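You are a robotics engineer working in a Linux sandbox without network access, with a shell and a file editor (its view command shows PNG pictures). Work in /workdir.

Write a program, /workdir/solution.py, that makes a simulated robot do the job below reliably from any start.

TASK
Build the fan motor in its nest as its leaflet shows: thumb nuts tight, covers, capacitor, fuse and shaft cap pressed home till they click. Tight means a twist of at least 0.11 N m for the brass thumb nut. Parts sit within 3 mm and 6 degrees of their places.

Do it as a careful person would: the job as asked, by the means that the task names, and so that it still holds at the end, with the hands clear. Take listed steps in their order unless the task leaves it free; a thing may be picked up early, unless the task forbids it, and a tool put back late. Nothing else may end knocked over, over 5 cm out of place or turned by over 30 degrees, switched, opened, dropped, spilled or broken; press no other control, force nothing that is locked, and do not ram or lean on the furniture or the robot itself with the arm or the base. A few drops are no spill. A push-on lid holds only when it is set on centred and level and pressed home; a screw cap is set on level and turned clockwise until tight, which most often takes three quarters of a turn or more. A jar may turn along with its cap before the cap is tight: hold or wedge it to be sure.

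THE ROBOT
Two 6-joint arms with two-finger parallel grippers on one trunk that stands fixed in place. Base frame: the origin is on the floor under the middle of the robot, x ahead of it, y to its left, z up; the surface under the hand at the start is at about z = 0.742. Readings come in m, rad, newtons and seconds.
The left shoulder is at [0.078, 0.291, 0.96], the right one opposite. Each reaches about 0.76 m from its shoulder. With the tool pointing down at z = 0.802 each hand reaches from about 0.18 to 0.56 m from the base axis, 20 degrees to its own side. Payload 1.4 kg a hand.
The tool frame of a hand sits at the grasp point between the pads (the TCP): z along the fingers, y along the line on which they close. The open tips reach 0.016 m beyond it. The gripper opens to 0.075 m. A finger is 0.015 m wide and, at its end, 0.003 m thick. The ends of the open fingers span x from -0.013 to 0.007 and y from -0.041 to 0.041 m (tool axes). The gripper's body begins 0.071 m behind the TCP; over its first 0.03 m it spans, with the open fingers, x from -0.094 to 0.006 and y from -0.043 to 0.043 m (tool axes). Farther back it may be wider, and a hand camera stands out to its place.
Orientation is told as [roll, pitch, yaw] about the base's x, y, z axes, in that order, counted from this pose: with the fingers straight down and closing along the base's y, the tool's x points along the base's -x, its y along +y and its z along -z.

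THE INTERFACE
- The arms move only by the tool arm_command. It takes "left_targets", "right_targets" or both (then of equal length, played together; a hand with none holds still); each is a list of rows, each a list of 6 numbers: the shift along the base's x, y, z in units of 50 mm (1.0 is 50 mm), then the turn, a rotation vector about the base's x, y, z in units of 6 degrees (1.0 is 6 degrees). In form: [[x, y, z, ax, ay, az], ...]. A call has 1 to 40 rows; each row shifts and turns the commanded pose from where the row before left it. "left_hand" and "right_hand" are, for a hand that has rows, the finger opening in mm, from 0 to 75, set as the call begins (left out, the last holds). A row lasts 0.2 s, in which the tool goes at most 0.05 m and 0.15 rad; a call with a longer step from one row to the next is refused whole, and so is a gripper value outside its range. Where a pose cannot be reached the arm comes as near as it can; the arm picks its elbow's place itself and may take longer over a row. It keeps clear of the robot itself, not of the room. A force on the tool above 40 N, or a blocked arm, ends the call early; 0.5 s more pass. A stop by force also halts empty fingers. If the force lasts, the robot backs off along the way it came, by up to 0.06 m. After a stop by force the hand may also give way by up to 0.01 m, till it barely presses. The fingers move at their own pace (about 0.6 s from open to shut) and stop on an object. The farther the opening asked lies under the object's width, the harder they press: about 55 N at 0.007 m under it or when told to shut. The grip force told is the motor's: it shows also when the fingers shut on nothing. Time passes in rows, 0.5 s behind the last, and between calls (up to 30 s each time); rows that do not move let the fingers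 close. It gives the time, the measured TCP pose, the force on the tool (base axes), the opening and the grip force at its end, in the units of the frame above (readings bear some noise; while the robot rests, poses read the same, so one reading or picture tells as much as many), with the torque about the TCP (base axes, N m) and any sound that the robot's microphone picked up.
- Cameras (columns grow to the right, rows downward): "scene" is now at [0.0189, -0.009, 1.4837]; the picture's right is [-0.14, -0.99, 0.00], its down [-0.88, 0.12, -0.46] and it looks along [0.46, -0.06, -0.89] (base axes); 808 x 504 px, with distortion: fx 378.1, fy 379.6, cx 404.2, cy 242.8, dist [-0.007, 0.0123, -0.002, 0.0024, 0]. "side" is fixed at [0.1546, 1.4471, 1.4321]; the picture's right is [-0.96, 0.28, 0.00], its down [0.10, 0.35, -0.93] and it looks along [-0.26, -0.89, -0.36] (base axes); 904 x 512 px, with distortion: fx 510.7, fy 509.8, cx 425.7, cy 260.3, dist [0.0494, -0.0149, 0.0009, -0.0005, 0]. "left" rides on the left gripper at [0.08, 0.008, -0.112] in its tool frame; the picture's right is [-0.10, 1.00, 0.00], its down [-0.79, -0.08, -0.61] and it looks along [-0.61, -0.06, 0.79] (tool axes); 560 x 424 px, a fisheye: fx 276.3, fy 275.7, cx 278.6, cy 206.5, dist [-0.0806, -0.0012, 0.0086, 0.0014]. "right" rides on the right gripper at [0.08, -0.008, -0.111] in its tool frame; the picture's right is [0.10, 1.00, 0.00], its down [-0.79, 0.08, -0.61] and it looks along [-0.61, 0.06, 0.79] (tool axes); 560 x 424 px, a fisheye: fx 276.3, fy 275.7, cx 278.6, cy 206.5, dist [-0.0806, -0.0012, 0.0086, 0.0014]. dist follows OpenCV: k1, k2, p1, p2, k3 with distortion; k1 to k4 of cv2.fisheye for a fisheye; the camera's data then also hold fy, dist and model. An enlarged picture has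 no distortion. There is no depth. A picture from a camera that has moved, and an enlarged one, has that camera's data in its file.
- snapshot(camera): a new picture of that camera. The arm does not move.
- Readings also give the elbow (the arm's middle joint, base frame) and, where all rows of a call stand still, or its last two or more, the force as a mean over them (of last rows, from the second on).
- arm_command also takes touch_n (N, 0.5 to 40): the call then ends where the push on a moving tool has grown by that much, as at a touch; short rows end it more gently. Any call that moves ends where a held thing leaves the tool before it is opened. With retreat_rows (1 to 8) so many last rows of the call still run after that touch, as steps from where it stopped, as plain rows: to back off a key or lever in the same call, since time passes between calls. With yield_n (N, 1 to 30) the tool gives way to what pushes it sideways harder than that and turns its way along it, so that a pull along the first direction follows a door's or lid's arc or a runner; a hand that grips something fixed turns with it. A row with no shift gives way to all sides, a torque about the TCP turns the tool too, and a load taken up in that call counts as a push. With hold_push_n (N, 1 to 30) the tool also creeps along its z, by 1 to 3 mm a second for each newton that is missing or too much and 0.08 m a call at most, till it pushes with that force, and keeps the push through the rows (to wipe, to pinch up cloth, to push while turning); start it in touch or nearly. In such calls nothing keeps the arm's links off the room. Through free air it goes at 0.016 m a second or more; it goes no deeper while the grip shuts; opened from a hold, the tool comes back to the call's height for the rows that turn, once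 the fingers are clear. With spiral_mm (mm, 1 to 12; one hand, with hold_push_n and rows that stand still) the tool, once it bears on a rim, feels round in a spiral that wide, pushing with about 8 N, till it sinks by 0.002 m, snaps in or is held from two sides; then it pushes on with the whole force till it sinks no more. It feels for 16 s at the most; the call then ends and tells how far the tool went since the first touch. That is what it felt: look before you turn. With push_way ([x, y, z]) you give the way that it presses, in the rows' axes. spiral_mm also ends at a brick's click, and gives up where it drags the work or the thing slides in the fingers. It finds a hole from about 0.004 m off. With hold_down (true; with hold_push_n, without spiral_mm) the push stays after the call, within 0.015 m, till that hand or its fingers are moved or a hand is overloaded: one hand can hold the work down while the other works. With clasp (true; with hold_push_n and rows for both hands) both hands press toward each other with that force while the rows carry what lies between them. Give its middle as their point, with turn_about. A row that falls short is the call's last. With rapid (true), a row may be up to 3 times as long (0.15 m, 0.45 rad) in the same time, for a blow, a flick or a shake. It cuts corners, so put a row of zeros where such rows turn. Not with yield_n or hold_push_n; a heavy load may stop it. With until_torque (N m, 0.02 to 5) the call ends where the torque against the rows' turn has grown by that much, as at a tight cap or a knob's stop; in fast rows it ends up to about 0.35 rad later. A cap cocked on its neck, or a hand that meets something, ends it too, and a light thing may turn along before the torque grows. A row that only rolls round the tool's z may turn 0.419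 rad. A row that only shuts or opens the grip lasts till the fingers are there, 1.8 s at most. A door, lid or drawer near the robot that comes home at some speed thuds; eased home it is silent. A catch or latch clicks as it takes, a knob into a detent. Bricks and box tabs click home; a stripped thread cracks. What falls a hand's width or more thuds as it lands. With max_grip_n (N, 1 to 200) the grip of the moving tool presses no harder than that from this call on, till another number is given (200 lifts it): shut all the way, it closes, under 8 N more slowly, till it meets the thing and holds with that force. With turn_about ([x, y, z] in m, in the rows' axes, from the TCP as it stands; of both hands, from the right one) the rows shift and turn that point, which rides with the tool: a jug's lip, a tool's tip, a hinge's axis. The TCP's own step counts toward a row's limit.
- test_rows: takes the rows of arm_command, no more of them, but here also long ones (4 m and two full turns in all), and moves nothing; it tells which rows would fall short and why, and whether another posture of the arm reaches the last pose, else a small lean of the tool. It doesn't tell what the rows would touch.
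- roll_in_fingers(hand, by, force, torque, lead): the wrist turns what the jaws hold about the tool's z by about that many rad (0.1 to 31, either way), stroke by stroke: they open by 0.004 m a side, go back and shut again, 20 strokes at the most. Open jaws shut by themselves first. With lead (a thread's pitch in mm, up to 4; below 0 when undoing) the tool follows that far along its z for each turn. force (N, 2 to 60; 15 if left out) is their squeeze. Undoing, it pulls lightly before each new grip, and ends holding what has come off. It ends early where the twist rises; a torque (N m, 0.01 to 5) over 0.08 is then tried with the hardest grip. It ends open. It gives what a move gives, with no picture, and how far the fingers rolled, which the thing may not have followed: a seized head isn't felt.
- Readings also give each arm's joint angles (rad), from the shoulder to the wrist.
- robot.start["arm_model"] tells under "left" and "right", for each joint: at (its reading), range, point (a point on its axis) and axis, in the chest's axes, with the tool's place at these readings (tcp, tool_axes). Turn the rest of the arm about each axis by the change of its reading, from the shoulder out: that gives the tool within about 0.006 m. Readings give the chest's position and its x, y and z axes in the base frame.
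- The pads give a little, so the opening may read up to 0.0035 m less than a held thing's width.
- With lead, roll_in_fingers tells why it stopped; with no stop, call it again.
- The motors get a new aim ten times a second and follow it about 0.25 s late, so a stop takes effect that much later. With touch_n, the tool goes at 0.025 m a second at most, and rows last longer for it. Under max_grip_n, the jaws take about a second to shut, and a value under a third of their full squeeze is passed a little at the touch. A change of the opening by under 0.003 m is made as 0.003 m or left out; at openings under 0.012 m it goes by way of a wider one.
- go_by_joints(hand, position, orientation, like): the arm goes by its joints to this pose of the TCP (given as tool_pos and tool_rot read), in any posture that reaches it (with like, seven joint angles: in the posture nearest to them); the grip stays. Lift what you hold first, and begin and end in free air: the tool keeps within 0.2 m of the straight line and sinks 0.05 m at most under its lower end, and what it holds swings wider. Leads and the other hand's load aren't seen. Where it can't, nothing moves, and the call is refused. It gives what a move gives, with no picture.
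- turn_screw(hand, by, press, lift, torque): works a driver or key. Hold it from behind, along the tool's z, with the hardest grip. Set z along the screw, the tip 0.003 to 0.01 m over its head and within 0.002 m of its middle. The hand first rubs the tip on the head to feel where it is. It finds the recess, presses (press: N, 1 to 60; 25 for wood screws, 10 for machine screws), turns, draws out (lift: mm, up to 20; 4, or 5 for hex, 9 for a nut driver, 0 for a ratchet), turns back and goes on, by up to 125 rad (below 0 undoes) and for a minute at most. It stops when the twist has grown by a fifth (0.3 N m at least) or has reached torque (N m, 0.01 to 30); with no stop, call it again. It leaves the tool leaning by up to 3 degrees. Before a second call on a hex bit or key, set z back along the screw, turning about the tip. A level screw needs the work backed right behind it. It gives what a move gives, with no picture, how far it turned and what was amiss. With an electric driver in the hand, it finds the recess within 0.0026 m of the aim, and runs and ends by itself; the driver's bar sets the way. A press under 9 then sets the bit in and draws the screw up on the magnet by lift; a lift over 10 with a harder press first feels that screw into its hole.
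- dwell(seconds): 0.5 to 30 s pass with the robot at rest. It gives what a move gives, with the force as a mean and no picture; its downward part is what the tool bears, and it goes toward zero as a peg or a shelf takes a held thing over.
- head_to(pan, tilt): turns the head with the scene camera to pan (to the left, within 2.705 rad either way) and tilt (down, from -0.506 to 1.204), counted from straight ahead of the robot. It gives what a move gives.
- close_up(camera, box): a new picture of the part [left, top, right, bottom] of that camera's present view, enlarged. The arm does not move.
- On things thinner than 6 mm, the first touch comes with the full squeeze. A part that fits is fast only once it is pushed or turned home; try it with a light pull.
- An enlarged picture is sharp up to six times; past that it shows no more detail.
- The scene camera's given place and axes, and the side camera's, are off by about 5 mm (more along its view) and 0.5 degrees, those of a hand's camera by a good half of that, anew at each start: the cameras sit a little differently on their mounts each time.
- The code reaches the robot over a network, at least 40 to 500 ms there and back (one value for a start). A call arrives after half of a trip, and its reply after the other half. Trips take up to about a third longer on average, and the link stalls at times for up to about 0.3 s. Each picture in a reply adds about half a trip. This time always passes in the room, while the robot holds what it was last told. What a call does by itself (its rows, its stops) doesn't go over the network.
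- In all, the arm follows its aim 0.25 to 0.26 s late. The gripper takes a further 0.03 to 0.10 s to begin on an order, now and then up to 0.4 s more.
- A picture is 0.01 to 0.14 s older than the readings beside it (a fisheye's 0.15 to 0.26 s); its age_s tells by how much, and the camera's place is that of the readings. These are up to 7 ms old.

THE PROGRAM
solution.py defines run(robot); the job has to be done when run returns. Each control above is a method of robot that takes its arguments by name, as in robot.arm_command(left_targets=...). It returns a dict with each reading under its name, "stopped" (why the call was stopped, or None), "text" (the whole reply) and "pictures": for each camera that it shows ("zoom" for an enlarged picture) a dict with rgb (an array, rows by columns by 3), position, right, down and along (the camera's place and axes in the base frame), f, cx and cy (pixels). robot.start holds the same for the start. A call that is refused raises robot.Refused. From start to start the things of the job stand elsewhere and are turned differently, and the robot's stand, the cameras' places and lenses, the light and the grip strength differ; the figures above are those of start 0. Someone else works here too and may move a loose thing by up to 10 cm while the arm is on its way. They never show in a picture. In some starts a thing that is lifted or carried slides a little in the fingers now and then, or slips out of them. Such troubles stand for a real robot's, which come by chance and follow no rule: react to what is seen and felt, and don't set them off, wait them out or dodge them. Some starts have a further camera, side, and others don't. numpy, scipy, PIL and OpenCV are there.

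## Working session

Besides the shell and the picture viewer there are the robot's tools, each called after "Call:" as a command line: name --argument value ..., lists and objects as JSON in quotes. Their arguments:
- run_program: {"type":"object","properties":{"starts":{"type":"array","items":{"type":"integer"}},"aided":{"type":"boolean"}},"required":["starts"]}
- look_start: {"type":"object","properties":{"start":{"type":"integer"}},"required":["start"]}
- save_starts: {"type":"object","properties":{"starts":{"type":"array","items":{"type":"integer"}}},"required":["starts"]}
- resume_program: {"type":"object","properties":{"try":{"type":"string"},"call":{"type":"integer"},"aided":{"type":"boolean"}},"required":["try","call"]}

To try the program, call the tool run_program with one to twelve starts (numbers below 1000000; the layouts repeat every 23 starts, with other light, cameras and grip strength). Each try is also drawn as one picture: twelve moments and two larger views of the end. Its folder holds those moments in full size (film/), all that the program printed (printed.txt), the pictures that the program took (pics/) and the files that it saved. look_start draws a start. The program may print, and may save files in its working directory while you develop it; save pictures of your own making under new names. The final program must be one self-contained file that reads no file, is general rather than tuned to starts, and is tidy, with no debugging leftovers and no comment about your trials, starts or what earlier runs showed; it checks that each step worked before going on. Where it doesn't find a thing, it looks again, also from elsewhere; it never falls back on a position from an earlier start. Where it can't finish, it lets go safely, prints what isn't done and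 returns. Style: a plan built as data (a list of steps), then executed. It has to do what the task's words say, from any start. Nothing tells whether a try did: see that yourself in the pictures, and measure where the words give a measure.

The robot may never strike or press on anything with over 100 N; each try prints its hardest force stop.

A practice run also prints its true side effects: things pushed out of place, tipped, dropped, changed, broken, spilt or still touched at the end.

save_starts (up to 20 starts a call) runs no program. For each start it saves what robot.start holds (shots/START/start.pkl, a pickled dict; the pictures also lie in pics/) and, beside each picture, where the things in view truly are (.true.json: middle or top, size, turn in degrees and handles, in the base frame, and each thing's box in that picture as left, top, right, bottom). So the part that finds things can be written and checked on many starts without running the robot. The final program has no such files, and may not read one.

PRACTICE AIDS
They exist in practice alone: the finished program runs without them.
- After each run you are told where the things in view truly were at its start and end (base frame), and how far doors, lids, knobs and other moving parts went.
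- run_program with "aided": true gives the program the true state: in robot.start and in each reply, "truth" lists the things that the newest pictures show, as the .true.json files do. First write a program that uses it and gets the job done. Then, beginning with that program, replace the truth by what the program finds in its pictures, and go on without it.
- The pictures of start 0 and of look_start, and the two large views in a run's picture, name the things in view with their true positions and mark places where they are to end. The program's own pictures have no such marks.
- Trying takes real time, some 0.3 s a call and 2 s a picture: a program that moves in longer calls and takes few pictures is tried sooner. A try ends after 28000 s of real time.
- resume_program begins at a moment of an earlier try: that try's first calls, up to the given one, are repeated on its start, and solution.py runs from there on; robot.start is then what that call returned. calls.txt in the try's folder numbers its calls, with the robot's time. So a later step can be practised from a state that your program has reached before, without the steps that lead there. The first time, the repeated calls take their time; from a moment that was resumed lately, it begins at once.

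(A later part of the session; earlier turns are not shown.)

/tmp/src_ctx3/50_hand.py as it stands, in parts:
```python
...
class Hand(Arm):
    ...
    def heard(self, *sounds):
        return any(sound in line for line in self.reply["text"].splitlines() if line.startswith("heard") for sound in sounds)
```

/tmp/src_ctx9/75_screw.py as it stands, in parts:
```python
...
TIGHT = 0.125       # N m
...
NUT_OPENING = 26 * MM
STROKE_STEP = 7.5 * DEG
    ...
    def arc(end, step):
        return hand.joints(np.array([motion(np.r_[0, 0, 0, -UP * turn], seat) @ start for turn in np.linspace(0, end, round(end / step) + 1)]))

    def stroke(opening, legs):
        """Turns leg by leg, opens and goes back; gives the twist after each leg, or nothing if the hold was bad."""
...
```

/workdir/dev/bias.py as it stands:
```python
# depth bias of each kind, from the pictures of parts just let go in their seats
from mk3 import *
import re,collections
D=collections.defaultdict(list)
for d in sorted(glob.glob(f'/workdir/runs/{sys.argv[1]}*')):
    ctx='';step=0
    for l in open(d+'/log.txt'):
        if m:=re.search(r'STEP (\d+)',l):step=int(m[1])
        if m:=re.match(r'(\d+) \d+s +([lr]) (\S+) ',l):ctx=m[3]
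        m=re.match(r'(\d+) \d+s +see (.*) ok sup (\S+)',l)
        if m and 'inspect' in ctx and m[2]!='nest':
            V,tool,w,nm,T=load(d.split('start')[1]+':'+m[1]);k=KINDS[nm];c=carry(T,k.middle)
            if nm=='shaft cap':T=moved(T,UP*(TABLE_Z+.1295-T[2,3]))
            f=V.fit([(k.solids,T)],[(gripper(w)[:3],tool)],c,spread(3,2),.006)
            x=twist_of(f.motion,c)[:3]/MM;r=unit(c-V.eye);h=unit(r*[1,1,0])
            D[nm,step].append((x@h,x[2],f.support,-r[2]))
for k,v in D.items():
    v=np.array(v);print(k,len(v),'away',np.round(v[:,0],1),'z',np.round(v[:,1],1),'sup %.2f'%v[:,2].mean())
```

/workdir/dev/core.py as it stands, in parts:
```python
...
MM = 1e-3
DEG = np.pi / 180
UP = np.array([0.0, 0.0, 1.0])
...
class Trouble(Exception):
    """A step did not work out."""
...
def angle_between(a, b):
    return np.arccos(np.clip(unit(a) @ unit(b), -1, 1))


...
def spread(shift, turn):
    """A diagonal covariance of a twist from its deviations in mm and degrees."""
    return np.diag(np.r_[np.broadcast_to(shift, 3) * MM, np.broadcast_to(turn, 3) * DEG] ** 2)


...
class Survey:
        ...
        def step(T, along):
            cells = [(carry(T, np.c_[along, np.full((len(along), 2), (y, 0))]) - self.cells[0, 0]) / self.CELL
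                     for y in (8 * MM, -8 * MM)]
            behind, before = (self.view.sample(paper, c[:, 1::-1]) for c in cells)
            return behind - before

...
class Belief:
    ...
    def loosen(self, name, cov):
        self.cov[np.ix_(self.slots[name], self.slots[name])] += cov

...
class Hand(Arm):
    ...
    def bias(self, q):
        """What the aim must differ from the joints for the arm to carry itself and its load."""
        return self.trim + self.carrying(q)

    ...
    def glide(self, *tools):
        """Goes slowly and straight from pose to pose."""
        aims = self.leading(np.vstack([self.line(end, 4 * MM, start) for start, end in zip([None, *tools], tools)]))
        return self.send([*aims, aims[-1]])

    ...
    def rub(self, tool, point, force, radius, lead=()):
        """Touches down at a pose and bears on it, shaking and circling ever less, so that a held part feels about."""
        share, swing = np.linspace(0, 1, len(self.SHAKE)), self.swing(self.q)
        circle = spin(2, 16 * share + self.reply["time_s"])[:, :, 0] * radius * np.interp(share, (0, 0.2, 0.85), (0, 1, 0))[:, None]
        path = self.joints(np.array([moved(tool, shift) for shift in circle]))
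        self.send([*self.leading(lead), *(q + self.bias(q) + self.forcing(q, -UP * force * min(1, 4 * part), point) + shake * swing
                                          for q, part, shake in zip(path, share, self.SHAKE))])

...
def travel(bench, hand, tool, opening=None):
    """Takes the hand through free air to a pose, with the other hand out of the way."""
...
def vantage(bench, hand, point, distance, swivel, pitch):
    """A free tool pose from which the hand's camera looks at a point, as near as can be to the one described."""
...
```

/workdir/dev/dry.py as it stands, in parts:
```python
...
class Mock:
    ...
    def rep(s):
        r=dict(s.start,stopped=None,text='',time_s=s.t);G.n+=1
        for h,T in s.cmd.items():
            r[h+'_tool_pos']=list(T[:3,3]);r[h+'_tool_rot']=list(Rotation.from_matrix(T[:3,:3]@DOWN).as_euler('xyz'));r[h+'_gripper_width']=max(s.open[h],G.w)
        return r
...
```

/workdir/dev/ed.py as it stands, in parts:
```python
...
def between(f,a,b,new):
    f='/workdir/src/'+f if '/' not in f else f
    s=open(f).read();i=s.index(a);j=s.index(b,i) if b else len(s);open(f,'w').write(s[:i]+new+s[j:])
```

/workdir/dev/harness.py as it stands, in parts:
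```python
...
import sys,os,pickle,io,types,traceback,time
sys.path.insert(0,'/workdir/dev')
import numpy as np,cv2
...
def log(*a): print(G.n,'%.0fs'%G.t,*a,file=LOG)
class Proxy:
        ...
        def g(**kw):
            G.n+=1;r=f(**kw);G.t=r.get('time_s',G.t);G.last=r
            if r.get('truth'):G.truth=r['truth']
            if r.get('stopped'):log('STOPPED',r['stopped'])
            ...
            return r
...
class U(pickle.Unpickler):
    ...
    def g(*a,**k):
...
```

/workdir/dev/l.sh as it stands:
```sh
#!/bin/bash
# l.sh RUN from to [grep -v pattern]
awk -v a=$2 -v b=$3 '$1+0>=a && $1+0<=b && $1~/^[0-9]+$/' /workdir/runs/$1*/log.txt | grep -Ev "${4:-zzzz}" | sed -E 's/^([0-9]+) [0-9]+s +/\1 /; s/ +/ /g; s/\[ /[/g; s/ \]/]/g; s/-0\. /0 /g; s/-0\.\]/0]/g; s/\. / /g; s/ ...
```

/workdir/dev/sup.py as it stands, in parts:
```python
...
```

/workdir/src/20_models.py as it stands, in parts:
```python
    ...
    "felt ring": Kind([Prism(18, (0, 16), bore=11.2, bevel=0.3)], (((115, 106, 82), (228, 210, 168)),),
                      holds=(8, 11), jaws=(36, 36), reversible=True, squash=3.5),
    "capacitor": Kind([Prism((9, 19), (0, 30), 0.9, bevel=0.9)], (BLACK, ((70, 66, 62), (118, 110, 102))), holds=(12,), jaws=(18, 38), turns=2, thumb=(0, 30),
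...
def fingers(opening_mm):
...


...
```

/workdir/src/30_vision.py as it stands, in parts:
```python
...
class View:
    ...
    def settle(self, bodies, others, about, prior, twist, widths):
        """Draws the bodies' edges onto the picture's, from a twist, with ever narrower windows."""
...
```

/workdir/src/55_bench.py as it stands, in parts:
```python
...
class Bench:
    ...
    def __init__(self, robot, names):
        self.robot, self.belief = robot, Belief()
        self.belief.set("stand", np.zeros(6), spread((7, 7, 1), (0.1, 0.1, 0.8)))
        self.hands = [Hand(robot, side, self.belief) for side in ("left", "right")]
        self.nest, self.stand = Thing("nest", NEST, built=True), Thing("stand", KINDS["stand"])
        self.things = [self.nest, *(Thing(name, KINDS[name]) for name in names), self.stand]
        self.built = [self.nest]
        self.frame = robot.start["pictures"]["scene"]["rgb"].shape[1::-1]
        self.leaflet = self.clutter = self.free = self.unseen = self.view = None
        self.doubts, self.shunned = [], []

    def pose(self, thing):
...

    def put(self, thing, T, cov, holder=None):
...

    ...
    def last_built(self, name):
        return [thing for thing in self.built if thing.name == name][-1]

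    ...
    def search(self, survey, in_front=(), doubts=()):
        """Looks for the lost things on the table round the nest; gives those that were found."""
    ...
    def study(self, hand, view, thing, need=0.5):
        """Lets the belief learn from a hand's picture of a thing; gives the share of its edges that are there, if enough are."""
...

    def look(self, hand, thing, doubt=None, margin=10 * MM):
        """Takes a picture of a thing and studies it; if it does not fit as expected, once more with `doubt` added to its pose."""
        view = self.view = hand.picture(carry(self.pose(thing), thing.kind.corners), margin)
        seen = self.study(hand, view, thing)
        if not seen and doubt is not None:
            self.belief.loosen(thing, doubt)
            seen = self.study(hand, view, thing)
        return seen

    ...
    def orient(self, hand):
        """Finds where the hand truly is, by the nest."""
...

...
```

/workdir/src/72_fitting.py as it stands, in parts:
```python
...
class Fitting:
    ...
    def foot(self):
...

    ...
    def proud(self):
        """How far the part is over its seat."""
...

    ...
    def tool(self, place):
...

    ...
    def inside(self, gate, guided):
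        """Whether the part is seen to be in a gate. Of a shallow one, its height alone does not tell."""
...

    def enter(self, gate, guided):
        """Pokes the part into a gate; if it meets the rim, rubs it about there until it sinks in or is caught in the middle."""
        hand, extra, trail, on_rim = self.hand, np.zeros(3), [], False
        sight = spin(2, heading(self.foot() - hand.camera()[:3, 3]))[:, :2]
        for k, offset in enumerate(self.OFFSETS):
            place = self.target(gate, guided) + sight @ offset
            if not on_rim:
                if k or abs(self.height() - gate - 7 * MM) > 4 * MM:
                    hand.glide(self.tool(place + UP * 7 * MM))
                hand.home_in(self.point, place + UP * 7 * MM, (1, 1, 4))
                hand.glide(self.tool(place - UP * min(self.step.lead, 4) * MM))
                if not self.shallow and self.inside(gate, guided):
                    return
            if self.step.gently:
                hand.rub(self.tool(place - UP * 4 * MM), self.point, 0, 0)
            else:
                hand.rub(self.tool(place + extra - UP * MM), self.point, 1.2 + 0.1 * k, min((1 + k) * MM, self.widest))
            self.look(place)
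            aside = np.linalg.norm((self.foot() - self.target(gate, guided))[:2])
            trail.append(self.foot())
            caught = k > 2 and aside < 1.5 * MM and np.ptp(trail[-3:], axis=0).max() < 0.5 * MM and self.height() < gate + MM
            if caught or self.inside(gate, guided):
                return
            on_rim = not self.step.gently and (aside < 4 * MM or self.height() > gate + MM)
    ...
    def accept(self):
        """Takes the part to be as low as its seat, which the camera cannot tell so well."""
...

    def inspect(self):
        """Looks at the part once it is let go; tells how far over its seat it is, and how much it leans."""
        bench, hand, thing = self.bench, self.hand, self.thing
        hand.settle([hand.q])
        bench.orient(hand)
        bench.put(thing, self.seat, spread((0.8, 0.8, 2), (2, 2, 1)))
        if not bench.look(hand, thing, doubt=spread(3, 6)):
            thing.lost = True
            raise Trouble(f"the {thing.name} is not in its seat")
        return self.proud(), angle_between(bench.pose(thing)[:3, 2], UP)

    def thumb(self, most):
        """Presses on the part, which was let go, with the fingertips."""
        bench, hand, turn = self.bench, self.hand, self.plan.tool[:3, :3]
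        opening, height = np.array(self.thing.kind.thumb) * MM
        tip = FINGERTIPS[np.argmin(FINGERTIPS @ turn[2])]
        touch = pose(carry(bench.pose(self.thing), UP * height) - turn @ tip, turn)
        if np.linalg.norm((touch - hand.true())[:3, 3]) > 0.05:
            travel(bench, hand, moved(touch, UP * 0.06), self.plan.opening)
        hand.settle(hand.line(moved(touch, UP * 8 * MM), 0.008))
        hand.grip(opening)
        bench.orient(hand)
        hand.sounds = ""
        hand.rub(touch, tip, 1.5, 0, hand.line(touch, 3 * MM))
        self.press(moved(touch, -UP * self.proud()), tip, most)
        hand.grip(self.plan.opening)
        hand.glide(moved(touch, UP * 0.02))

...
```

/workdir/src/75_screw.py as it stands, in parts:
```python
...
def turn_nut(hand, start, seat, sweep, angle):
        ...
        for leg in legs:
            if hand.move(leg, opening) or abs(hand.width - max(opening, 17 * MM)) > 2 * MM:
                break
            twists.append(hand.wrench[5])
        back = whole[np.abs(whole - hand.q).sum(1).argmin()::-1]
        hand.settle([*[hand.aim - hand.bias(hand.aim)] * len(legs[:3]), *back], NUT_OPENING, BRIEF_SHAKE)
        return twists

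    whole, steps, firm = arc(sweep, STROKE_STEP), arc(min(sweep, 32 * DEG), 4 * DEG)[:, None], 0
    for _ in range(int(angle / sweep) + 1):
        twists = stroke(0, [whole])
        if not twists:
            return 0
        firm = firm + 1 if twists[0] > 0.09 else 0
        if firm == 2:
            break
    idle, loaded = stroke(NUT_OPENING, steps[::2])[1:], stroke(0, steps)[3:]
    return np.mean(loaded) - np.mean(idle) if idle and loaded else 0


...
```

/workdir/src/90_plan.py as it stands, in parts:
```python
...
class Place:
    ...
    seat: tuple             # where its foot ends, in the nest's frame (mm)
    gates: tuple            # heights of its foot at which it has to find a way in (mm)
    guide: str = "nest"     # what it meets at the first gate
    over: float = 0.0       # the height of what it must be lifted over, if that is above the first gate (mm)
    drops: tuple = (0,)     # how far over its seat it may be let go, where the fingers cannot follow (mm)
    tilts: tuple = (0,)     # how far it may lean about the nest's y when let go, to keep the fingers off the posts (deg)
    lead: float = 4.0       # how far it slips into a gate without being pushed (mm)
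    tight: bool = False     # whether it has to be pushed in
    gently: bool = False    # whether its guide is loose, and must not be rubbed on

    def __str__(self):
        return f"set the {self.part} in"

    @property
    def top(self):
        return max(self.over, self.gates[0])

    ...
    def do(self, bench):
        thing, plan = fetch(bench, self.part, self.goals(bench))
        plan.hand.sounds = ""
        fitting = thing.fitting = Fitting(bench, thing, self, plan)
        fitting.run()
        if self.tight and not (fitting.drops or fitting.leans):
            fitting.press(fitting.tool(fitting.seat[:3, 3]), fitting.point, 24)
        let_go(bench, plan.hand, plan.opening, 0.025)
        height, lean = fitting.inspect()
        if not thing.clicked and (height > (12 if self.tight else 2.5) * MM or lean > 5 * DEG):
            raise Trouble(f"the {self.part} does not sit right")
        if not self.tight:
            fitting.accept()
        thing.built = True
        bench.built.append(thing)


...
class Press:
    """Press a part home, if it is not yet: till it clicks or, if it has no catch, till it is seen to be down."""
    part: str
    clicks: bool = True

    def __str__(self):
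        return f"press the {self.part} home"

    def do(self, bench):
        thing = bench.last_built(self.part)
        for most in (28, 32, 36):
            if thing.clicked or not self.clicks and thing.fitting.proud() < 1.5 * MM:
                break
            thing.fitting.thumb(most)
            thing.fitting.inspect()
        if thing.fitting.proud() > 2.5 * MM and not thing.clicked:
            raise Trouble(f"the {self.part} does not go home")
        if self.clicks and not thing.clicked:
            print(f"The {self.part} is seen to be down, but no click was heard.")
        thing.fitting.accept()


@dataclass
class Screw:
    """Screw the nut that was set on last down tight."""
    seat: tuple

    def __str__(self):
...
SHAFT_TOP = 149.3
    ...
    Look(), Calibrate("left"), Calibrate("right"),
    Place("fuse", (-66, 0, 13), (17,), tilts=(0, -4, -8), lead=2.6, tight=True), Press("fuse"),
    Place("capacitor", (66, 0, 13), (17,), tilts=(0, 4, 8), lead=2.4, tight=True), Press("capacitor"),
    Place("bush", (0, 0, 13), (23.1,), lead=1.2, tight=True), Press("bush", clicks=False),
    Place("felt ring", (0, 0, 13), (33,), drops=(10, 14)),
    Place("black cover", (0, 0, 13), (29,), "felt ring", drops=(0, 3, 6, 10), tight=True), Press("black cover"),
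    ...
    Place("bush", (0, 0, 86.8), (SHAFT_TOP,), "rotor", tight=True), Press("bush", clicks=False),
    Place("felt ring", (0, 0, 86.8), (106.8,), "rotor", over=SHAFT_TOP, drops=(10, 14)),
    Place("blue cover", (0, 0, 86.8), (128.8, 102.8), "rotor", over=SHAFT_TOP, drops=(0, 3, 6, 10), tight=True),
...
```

View /workdir/pics/a.png

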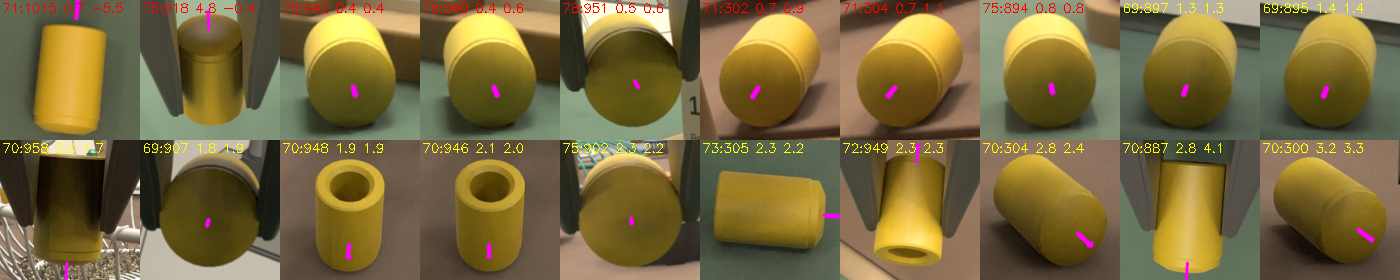

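```bash
cd /workdir
grep -n "shaft cap" -A3 src/20_models.py | head; grep -n "view.camera = hand.camera" src/55_bench.py; cat src/35_survey.py
```

```text
134:    "shaft cap": Kind([Prism(7.5, (0, 20.1), bevel=0.4, shows="tbso"), Prism(7.2, (20.1, 21.7), shows="to"),
135-                       Prism(4.8, (21.7, 23.3), shows="")], (((112, 88, 14), (232, 190, 54)),),
136-                      holds=(6,), jaws=(15, 15), thumb=(0, 23.3), stands=False, lies=True, marks=mouth(7.4, 20, 23.3)),
137-    "spacer": Kind([Prism(8, (0, 12), bore=4.5, bevel=0.4, mouth=0.8, shows="tbsT")], (((55, 16, 12), (175, 76, 65)),),
163:        view.camera = hand.camera()


# ---------------------------------------------------------------- finding things

def stitch(pictures):
    """One picture from enlarged parts of the same view, exposed like the darkest; and what is white in each part."""
    f = pictures[0]["f"]
    centres = [np.array([p["cx"], p["cy"]]) * f / p["f"] for p in pictures]
    centre = np.max(centres, 0)
    size = np.max([centre - c + np.array(p["rgb"].shape[1::-1]) * f / p["f"] for p, c in zip(pictures, centres)], 0)
    layers = [cv2.warpAffine(p["rgb"], np.c_[np.eye(2) * f / p["f"], centre - c], (int(size[0]) - 1, int(size[1]) - 1))
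              for p, c in zip(pictures, centres)]
    covered = [cv2.erode(np.uint8(layer.max(-1) > 0), np.ones((3, 3))) > 0 for layer in layers]
    links, ratios = [np.ones(len(layers))], [0.0]
    for i, j in itertools.combinations(range(len(layers)), 2):
        a, b = (layer[covered[i] & covered[j]].ravel() for layer in (layers[i], layers[j]))
        fair = (np.minimum(a, b) > 30) & (np.maximum(a, b) < 230)
        if fair.sum() > 1000:
            links.append(np.eye(len(layers))[i] - np.eye(len(layers))[j])
            ratios.append(np.log(a[fair].mean() / b[fair].mean()))
    exposures = np.linalg.lstsq(np.array(links), ratios, rcond=None)[0]
    shares, rgb = np.exp(exposures.min() - exposures), np.zeros_like(layers[0])
    for k in np.argsort(shares):
        rgb[covered[k]] = layers[k][covered[k]] * shares[k]
    return dict(pictures[0], rgb=rgb, cx=centre[0], cy=centre[1]), 255 * shares


def white_balance(rgb):
    """The gains that give the green work mat its plain colour."""
    pixels = rgb[::3, ::3].reshape(-1, 3).astype(np.float32)
    green = pixels[(pixels[:, 1] > 1.1 * pixels[:, 0]) & (pixels[:, 1] > 1.1 * pixels[:, 2]) & (pixels[:, 1] > 40)]
    return np.float32(MAT) / np.median(green, 0) if len(green) > 200 else np.ones(3, np.float32)


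def shades(rgb):
    """Two measures of hue and a weak one of brightness."""
    log = np.log(np.float32(rgb) + 8)
    return np.stack([log[..., 0] - log[..., 1], log[..., 2] - log[..., 1], log[..., 1] * 0.5], -1)


@dataclass(eq=False)
class Sighting:
    kind: Kind
    pose: np.ndarray
    score: float

    @property
    def middle(self):
        return carry(self.pose, self.kind.bulk.middle)

    def meets(self, other):
        """Whether the other's middle lies within this one's bulk, as seen from above."""
        local = carry(inverse(self.pose), np.r_[other.middle[:2], self.middle[2]])
        return (self.kind.bulk.planes @ np.r_[local, 1]).max() < 5 * MM


def best_of(sightings, wanted):
    """Sightings for a list of kinds, the surest first; no two take up the same room."""
    found, wanted = [], list(wanted)
    for one in sorted(sightings, key=lambda one: -one.score):
        apart = not any(one.meets(other) or other.meets(one) for other in found)
        if one.score > 0.15 and one.kind in wanted and apart:
            found.append(one)
            wanted.remove(one.kind)
    return found


class Survey:
    """A view laid out flat on the table, and the search for things in it."""

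    CELL = 2 * MM

    def __init__(self, view, whites=(255,)):
        gains = white_balance(view.rgb)
        self.view, self.whites = view, np.outer(np.unique(np.round(whites, -1)), gains)
        self.shade = shades(cv2.GaussianBlur(view.rgb, (0, 0), 0.8) * gains)
        x, y = np.meshgrid(np.arange(0.1, 0.95, self.CELL), np.arange(-0.8, 0.8, self.CELL), indexing="ij")
        self.cells = np.stack([x, y, np.full_like(x, TABLE_Z)], -1)
        self.pixels = view.project(self.cells)
        self.seen = view.holds(self.pixels, 2) & (view.depth(self.cells) > 0.02)
        self.flat = self.flatten(self.shade)
        self.mat = self.likeness(self.flat, GREEN, BROWN) * self.seen
        self.bare = self.blur(self.mat, 2 * MM) > 0.35
        self.table, patches = np.zeros_like(self.bare), cv2.findNonZero(cv2.erode(np.uint8(self.bare), np.ones((15, 15))))
        if patches is not None:
            self.table = cv2.fillConvexPoly(np.uint8(self.table), cv2.convexHull(patches), 1) > 0

    def likeness(self, shade, *colours):
        """How well, from 0 to 1, each shade lies in the range of one of the colours, overexposed or not."""
        best, glaring = 0, [np.minimum(np.outer((0.8, 1.05), bright), white)
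                            for _, bright in colours for white in self.whites if (bright > white).any()]
        for colour in (*colours, *glaring):
            dark, bright = shades(colour)
            along = np.clip((shade[..., 2:] - dark[2]) / max(bright[2] - dark[2], 1e-3), 0, 1)
            width = 0.06 + 0.1 * np.linalg.norm(dark[:2])
            best = np.maximum(best, np.exp(-0.5 * ((shade - dark - along * (bright - dark)) ** 2).sum(-1) / width ** 2))
        return best

    def flatten(self, image):
        return self.view.sample(image, self.pixels)

    def blur(self, image, width):
        size = (2 * round(width / self.CELL) + 1,) * 2
        return cv2.blur(cv2.blur(cv2.blur(np.float32(image), size), size), size).clip(0)

    def blobs(self, masks, radius, count, alone=True):
        """The pixels where some masks of the flat map gather most, at a size and with the mat round them."""
        score = np.prod([self.blur(mask, radius * 0.9) for mask in masks], 0) ** (1 / len(masks))
        if alone:
            around = self.blur(np.minimum(self.mat * 2, 1), radius * 0.6 + 0.02)
            score = (score - 0.5 * self.blur(np.max(masks, 0), radius * 2) / len(masks) ** 2) * around ** 2
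        size = 2 * int(radius / self.CELL) + 1
        rows, cols = np.nonzero((score == cv2.dilate(score, np.ones((size, size)))) & (score > 0.005))
        order = np.argsort(-score[rows, cols])[:count]
        return list(self.pixels[rows[order], cols[order]])

    def plausible(self, kind, T, others):
        """How much the picture has the kind's colours inside its outline, and the mat round it."""
        inside, covered = self.view.silhouette([(kind.solids, T)]), self.view.silhouette(others)
        u, v, w, h = cv2.boundingRect(inside)
        box = np.s_[max(v - 12, 0):v + h + 12, max(u - 12, 0):u + w + 12]
        shade, inside, free = self.shade[box], inside[box], covered[box] == 0
        rim = (cv2.dilate(inside, np.ones((15, 15))) > cv2.dilate(inside, np.ones((5, 5)))) & free
        inside = (inside > 0) & free
        if inside.sum() < 30 or rim.sum() < 30:
            return 0.0
        own, mat = self.likeness(shade, *kind.colours), self.likeness(shade, GREEN, BROWN)
        return min(1, own[inside].mean() / 0.55) * min(1, mat[rim].mean() / 0.35) * (1 - 0.6 * own[rim].mean())

    def examine(self, kind, pixel, others, attitudes, leniency=0.0):
        """The best fit of the kind near a pixel, standing or lying and at any turn."""
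        view, sightings = self.view, []
        for support, T in view.resting_fits(kind, pixel, others, attitudes, 0.007 + 0.6 * kind.bulk.half.min()):
            colour = leniency + (1 - leniency) * self.plausible(kind, T, others)
            usual = kind.lies if T[2, 2] < 0.7 else kind.stands
            sightings.append(Sighting(kind, T, support ** 2 * colour * (1 if usual else 0.6)))
        best = max(sightings, key=lambda one: one.score)
        if kind.marks and best.score > 0.1:
            T = view.right_way_round(kind, best.pose, others)[0]
            best.pose = view.fit([(kind.solids, T)], others, best.middle, spread((3, 3, 0.3), (0.2, 0.2, 4))).motion @ T
        return best

    def allows(self, kind, T, others):
        """Whether a thing may still have a pose: it is seen there, or the place is hidden."""
        if self.view.visible(carry(T, kind.skin), others).mean() < 0.5:
            return True
        fit = self.view.fit([(kind.solids, T)], others, carry(T, kind.middle), spread((3, 3, 0.3), (0.2, 0.2, 3)), 6 * MM)
        return fit.support ** 2 * self.plausible(kind, fit.motion @ T, others) > 0.25

    def leaflet(self, nest):
        """The pose of the leaflet behind the nest: its foot runs along x, and it leans toward y."""
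        paper = self.blur(self.likeness(self.flat, PAPER) * self.seen, 3 * MM)
        facing = spin(2, 0 if nest[0, 1] > 0 else np.pi)

        def step(T, along):
            cells = [(carry(T, np.c_[along, np.full((len(along), 2), (y, 0))]) - self.cells[0, 0]) / self.CELL
                     for y in (8 * MM, -8 * MM)]
            behind, before = (self.view.sample(paper, c[:, 1::-1]) for c in cells)
            return behind - before

        feet = (nest @ pose(turn=facing) @ pose((0, back, 0), spin(2, turn * DEG))
                for back in np.arange(0.07, 0.35, 0.004) for turn in range(-15, 16, 2))
        foot = max(feet, key=lambda T: step(T, np.linspace(-0.12, 0.2, 30)).sum())
        along = np.arange(-0.45, 0.45, 0.005)
        return foot @ pose((along[np.argmax(np.convolve(step(foot, along), np.ones(85), "same"))], 0, 0))

    def find(self, wanted, others, area, doubts=(), thorough=False):
        """Sightings for a list of kinds.

        Doubts are pairs of a kind and a place where it was sought in vain. A thorough search tries whatever
        is not mat, in any attitude, and goes less by colour.
        """
        area = area & self.seen & (self.flatten(self.view.silhouette(others)) == 0)
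        sightings = []
        for kind in dict.fromkeys(wanted):
            radius, count = kind.bulk.half.mean(), wanted.count(kind) + 4
            pixels = self.blobs([self.likeness(self.flat, colour) * area for colour in kind.colours], radius, count, kind is not NEST)
            if thorough:
                odd = self.blobs([np.maximum(1 - 2 * self.mat, 0) * area], radius, count + 3)
                sightings += [self.examine(kind, pixel, others, (STANDING, LYING), 0.35) for pixel in pixels + odd]
            else:
                attitudes = [STANDING] * kind.stands + [LYING] * kind.lies
                sightings += [self.examine(kind, pixel, others, attitudes) for pixel in pixels]
        for one, (kind, place) in itertools.product(sightings, doubts):
            one.score *= 0.4 if one.kind is kind and np.linalg.norm(one.middle - place) < 15 * MM else 1
        found = best_of(sightings, wanted)
        for one in sightings:
            larger = [(other.kind.solids, other.pose) for other in found if other.kind.radius > 2 * one.kind.radius]
            one.score *= 1 if self.view.visible(one.middle[None], larger)[0] else 0.3
        return best_of(sightings, wanted)
```

```bash
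cd /workdir; python - <<'E'
import glob,re,numpy as np
loose=[];
for d in sorted(glob.glob('runs/036*')):
    seq=[]
    for l in open(d+'/log.txt'):
        if m:=re.search(r'turn_nut.stroke (\d+) .*w(\S+) g(\d+) Tz(\S+)',l):
            if int(m[1])>2 and int(m[3])>20:seq.append(float(m[4]))
        if 'TWIST' in l:
            loose+=seq[:-3];print(' '.join('%.2f'%x for x in seq[-3:]),end=' | ');seq=[]
print();print(len(loose),np.percentile(loose,[50,90,97,99,100]))
E
python - <<'E'
import sys;sys.path.insert(0,'/workdir/dev')
from ed import *
rep('75_screw.py','''    whole, steps, firm = arc(sweep, STROKE_STEP), arc(min(sweep, 32 * DEG), 4 * DEG)[:, None], 0
    for _ in range(int(angle / sweep) + 1):
        twists = stroke(0, [whole])
        if not twists:
            return 0
        firm = firm + 1 if twists[0] > 0.09 else 0
        if firm == 2:
            break
    idle, loaded = stroke(NUT_OPENING, steps[::2])[1:], stroke(0, steps)[3:]
    return np.mean(loaded) - np.mean(idle) if idle and loaded else 0
''','''    def measure():
        """The twist in a short stroke, less that which the arm feels with open fingers."""
        idle, loaded = stroke(NUT_OPENING, steps[::2])[1:], stroke(0, steps)[3:]
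        return np.mean(loaded) - np.mean(idle) if idle and loaded else 0

    whole, steps = arc(sweep, STROKE_STEP), arc(min(sweep, 32 * DEG), 4 * DEG)[:, None]
    for _ in range(int(angle / sweep) + 1):
        twists = stroke(0, [whole])
        if not twists:
            break
        if twists[0] > TIGHT and (twist := measure()) > TIGHT:
            return twist
    return measure()
''')
rep('72_fitting.py','''        hand, extra, trail, on_rim = self.hand, np.zeros(3), [], False
''','''        hand, drift, extra, trail, on_rim = self.hand, np.zeros(3), np.zeros(3), [], False
''')
rep('72_fitting.py','''                hand.glide(self.tool(place - UP * min(self.step.lead, 4) * MM))
                if not self.shallow and self.inside(gate, guided):
                    return
            if self.step.gently:
                hand.rub(self.tool(place - UP * 4 * MM), self.point, 0, 0)
''','''                hand.glide(self.tool(place - drift - UP * min(self.step.lead, 4) * MM))
                if not self.shallow and self.inside(gate, guided):
                    return
                drift = np.clip(drift + (self.foot() - place) * [0.5, 0.5, 0], -3 * MM, 3 * MM)
            if self.step.gently:
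                hand.rub(self.tool(place - drift - UP * 4 * MM), self.point, 0, 0)
''')
between('72_fitting.py','    def inspect(self):','    def thumb(self','''    def sits(self, proud, lean):
        """Whether the part is at most so many mm over its seat, and leans by at most so many degrees."""
        return self.proud() < proud * MM and angle_between(self.bench.pose(self.thing)[:3, 2], UP) < lean * DEG

    def inspect(self):
        """Looks how the part sits once it is let go, from elsewhere too if it does not show well."""
        bench, hand, thing = self.bench, self.hand, self.thing
        hand.settle([hand.q])
        for swivel in (None, -0.6, 0.6):
            bench.put(thing, self.seat, spread((0.8, 0.8, 2), (2, 2, 1)))
            if swivel:
                travel(bench, hand, vantage(bench, hand, self.foot(), 0.17, swivel, 0.3))
            bench.orient(hand)
            if bench.look(hand, thing, spread(3, 6), need=0.45) or thing.clicked:
                return
        thing.lost, thing.built = True, False
        raise Trouble(f"the {thing.name} is not in its seat")

''')
rep('55_bench.py','def look(self, hand, thing, doubt=None, margin=10 * MM):','def look(self, hand, thing, doubt=None, margin=10 * MM, need=0.5):')
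rep('55_bench.py','''        seen = self.study(hand, view, thing)
        if not seen and doubt is not None:
            self.belief.loosen(thing, doubt)
            seen = self.study(hand, view, thing)
''','''        seen = self.study(hand, view, thing)
        if not seen and doubt is not None:
            self.belief.loosen(thing, doubt)
            seen = self.study(hand, view, thing, need)
''')
rep('55_bench.py','        self.built = [self.nest]\n','        self.placed = [self.nest]\n')
rep('55_bench.py','return [thing for thing in self.built if thing.name == name][-1]','return [thing for thing in self.placed if thing.built and thing.name == name][-1]')
rep('90_plan.py','''        height, lean = fitting.inspect()
        if not thing.clicked and (height > (12 if self.tight else 2.5) * MM or lean > 5 * DEG):
            raise Trouble(f"the {self.part} does not sit right")
        if not self.tight:
            fitting.accept()
        thing.built = True
        bench.built.append(thing)
''','''        fitting.inspect()
        if not thing.clicked and not fitting.sits(12 if self.tight else 2.5, self.cocks):
            raise Trouble(f"the {self.part} does not sit right")
        if not self.tight:
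            fitting.accept()
        thing.built = True
        bench.placed.append(thing)
''')
rep('90_plan.py','''    gently: bool = False ''','''    cocks: float = 5.0      # how far it may lean once let go, and be left in (deg)
    gently: bool = False ''')
between('90_plan.py','''    clicks: bool = True
''','''@dataclass
class Screw''','''    clicks: bool = True
    force: float = 28.0     # N, for the first of three ever harder tries

    def __str__(self):
        return f"press the {self.part} home"

    def do(self, bench):
        if not bench.placed[-1].built:
            bench.placed[-1].fitting.step.do(bench)
        thing = bench.placed[-1]
        for more in (0, 4, 8):
            if thing.clicked or not self.clicks and thing.fitting.sits(1.5, 4):
                break
            thing.fitting.thumb(self.force + more)
            thing.fitting.inspect()
        if not thing.clicked and not thing.fitting.sits(2.5, 5):
            thing.built = False
            raise Trouble(f"the {self.part} does not go home")
        if self.clicks and not thing.clicked:
            print(f"The {self.part} is seen to be down, but no click was heard.")
        thing.fitting.accept()


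''')
rep('90_plan.py','lead=2.6, tight=True)','lead=2.6, tight=True, cocks=10)')
rep('90_plan.py','lead=2.4, tight=True)','lead=2.4, tight=True, cocks=10)')
rep('90_plan.py','''(33,), drops=(10, 14)),''','''(33,), drops=(10, 14), tight=True, cocks=22),
    Press("felt ring", clicks=False, force=4),''')
rep('90_plan.py','''over=SHAFT_TOP, drops=(10, 14)),''','''over=SHAFT_TOP, drops=(10, 14), tight=True, cocks=22),
    Press("felt ring", clicks=False, force=4),''')
rep('20_models.py','jaws=(36, 36), reversible=True, squash=3.5)','jaws=(36, 36), reversible=True, squash=3.5, thumb=(27, 16))')
E
grep -n "\.built\b" src/*.py dev/harness.py dev/p3.py dev/dry.py | grep -E "bench\.built|self\.built|B\.built"; cat dev/ed.py; sed -n '/^PLAN/,/^]/p' src/90_plan.py
```

```text
0.01 0.28 0.29 | 0.06 0.25 0.24 | 0.07 0.17 0.29 | 0.00 0.33 0.25 | 0.05 0.44 0.41 | 0.03 0.34 0.33 | 0.01 0.29 0.32 | 0.03 0.25 0.36 | 0.02 0.13 0.28 | 0.05 0.24 0.28 | 0.04 0.19 0.19 | 0.07 0.11 0.23 | 0.06 0.30 0.36 | 0.38 0.40 | 0.03 0.13 0.11 | 0.05 0.39 0.39 | 0.01 0.32 0.35 | 0.00 0.33 0.22 | 0.02 0.32 0.00 | 0.03 | 0.26 -0.02 | -0.04 | 0.01 | 0.00 | 0.00 | 0.03 | -0.02 | -0.04 | 0.39 0.40 | 0.00 0.35 0.40 | 0.06 0.38 0.32 | 0.04 0.37 0.29 | 0.08 0.32 0.35 | 0.02 0.16 0.15 | 0.04 0.26 0.28 | 0.01 0.21 0.27 | 0.02 0.17 0.22 | 0.05 0.16 0.34 | 0.05 0.21 0.28 | 
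514 [0.04 0.07 0.09 0.1  0.12]
dev/harness.py:40:        G.B.built=[t for t in G.B.things if t.built]
def rep(f,a,b,n=1):
    f='/workdir/src/'+f if '/' not in f else f
    s=open(f).read();assert s.count(a)>=1,(f,a);open(f,'w').write(s.replace(a,b) if n==0 else s.replace(a,b,n))
def between(f,a,b,new):
    f='/workdir/src/'+f if '/' not in f else f
    s=open(f).read();i=s.index(a);j=s.index(b,i) if b else len(s);open(f,'w').write(s[:i]+new+s[j:])
PLAN = [
    Look(), Calibrate("left"), Calibrate("right"),
    Place("fuse", (-66, 0, 13), (17,), tilts=(0, -4, -8), lead=2.6, tight=True, cocks=10), Press("fuse"),
    Place("capacitor", (66, 0, 13), (17,), tilts=(0, 4, 8), lead=2.4, tight=True, cocks=10), Press("capacitor"),
    Place("bush", (0, 0, 13), (23.1,), lead=1.2, tight=True), Press("bush", clicks=False),
    Place("felt ring", (0, 0, 13), (33,), drops=(10, 14), tight=True, cocks=22),
    Press("felt ring", clicks=False, force=4),
    Place("black cover", (0, 0, 13), (29,), "felt ring", drops=(0, 3, 6, 10), tight=True), Press("black cover"),
    Place("spacer", (0, 0, 35.5), (38,), "black cover", lead=2.5),
    Gather(),
    Place("stator", (0, 0, 38), (88,)),
    Place("rotor", (0, 0, 14.3), (47.5,), "spacer", over=80, gently=True),
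    Place("spacer", (0, 0, 70), (SHAFT_TOP,), "rotor", drops=(0, 4, 8)),
    Place("shield", (0, 0, 68), (133.5, 100), "rotor"),
    *(step for x, y in POSTS for step in (Place("nut", (x, y, 92.3), (100,)), Screw((x, y, 86.8)))),
    Place("bush", (0, 0, 86.8), (SHAFT_TOP,), "rotor", tight=True), Press("bush", clicks=False),
    Place("felt ring", (0, 0, 86.8), (106.8,), "rotor", over=SHAFT_TOP, drops=(10, 14), tight=True, cocks=22),
    Press("felt ring", clicks=False, force=4),
    Place("blue cover", (0, 0, 86.8), (128.8, 102.8), "rotor", over=SHAFT_TOP, drops=(0, 3, 6, 10), tight=True),
    Press("blue cover"),
    Place("shaft cap", (0, 0, 129.5), (SHAFT_TOP,), "rotor", tight=True), Press("shaft cap"),
    PutBack(),
]
```

```bash
cd /workdir; sed -i 's/if twists\[0\] > TIGHT and (twist/if twists[0] > 0.1 and (twist/' src/75_screw.py; n=$(grep TWIST runs/036_start71/log.txt | head -1 | cut -d' ' -f1); grep TWIST runs/036_start7[18]/log.txt | cut -c17-; bash dev/l.sh 036_start71 $((n-26)) $((n+3)) "settle" | cut -c1-120
```

```text
/log.txt:641 1616s TWIST 0.143 sweep 30 lean 64 asked 8.5 turns
/log.txt:733 1945s TWIST 0.253 sweep 120 lean 44 asked 7.8 turns
/log.txt:814 2244s TWIST 0.243 sweep 150 lean 40 asked 8.3 turns
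/log.txt:904 2556s TWIST 0.241 sweep 116 lean 44 asked 8.0 turns
/log.txt:565 1469s TWIST 0.198 sweep 101 lean 12 asked 8.4 turns
/log.txt:659 1800s TWIST 0.191 sweep 127 lean 36 asked 7.7 turns
/log.txt:747 2117s TWIST 0.166 sweep 127 lean 36 asked 8.8 turns
/log.txt:848 2496s TWIST 0.170 sweep 131 lean 44 asked 9.2 turns
616 l turn_nut.stroke 5 tcp [551.6 -24.2 848] F [-2.1 0.8 0.5] w16.7 g52 Tz0.06
618 l turn_nut.stroke 5 tcp [551.4 -24.3 845.6] F [0.3 0.1 -2] w16.5 g52 Tz0.01
620 l turn_nut.stroke 5 tcp [551.9 -24.2 848.5] F [-3.6 1.6 -0.6] w16.5 g52 Tz0.04
622 l turn_nut.stroke 5 tcp [551.6 -22.8 844.5] F [-3.3 1.1 -0.3] w16.8 g52 Tz0.02
624 l turn_nut.stroke 5 tcp [551.7 -23 845.4] F [-4.4 0.5 -0.1] w16.5 g52 Tz0.13
626 l turn_nut.stroke 5 tcp [552.8 -24 846.3] F [-5 0.8 -0.5] w16.5 g52 Tz0.28
628 l turn_nut.stroke 1 tcp [546.3 -25.3 848.3] F [0.9 -0.4 0.1] w26.5 g0 Tz0.02
629 l turn_nut.stroke 1 tcp [546.4 -26.7 854.1] F [-1.7 1.1 1.2] w26.5 g0 Tz0.04
630 l turn_nut.stroke 1 tcp [548.6 -26.9 853.5] F [-1 -0.2 0.2] w26.5 g0 Tz0.00
631 l turn_nut.stroke 1 tcp [550.2 -26.8 853.2] F [-3.5 0.2 0.4] w26.5 g0 Tz0.07
633 l turn_nut.stroke 1 tcp [545.6 -24.8 844.8] F [-0.7 0 0] w16.7 g52 Tz0.03
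634 l turn_nut.stroke 1 tcp [546.6 -22.9 844.9] F [-0.7 -1.4 -0.4] w16.7 g52 Tz0.13
635 l turn_nut.stroke 1 tcp [547 -22.5 845.2] F [0.8 -1 -0.8] w16.5 g52 Tz0.15
636 l turn_nut.stroke 1 tcp [547.9 -22 844.9] F [-2.9 -0.4 0.1] w16.5 g53 Tz0.23
637 l turn_nut.stroke 1 tcp [548.6 -22.1 845.1] F [-2.4 0.1 0.6] w16.5 g52 Tz0.22
638 l turn_nut.stroke 1 tcp [549.7 -21.9 845.4] F [-3.3 0.7 -0.1] w16.5 g52 Tz0.14
639 l turn_nut.stroke 1 tcp [551 -21.4 845.6] F [-4.6 0.6 -0.2] w16.5 g52 Tz0.11
640 l turn_nut.stroke 1 tcp [552.4 -22.3 845.8] F [-4.7 1 -0.6] w16.5 g52 Tz0.20
641 TWIST 0.143 sweep 30 lean 64 asked 8.5 turns
643 see nest ok sup 0.69 n439 d [0.3 0.4 0] [-0.1 0.1 -0.1] 
644 see nut ok sup 0.70 n215 d [0.2 -0.5 -4.9] [-0.3 -0.5 0] at [32.3 31.2 87.1] tilt [-0.6 -0.5] yaw 15.0
644 ==== STEP 20 set the nut in
644 PLAN nut right pitch 24>24 final True cost 2.8 open 32 goal at [-31.5 31.5 92.3] tilt [0 0] yaw -0.0
```

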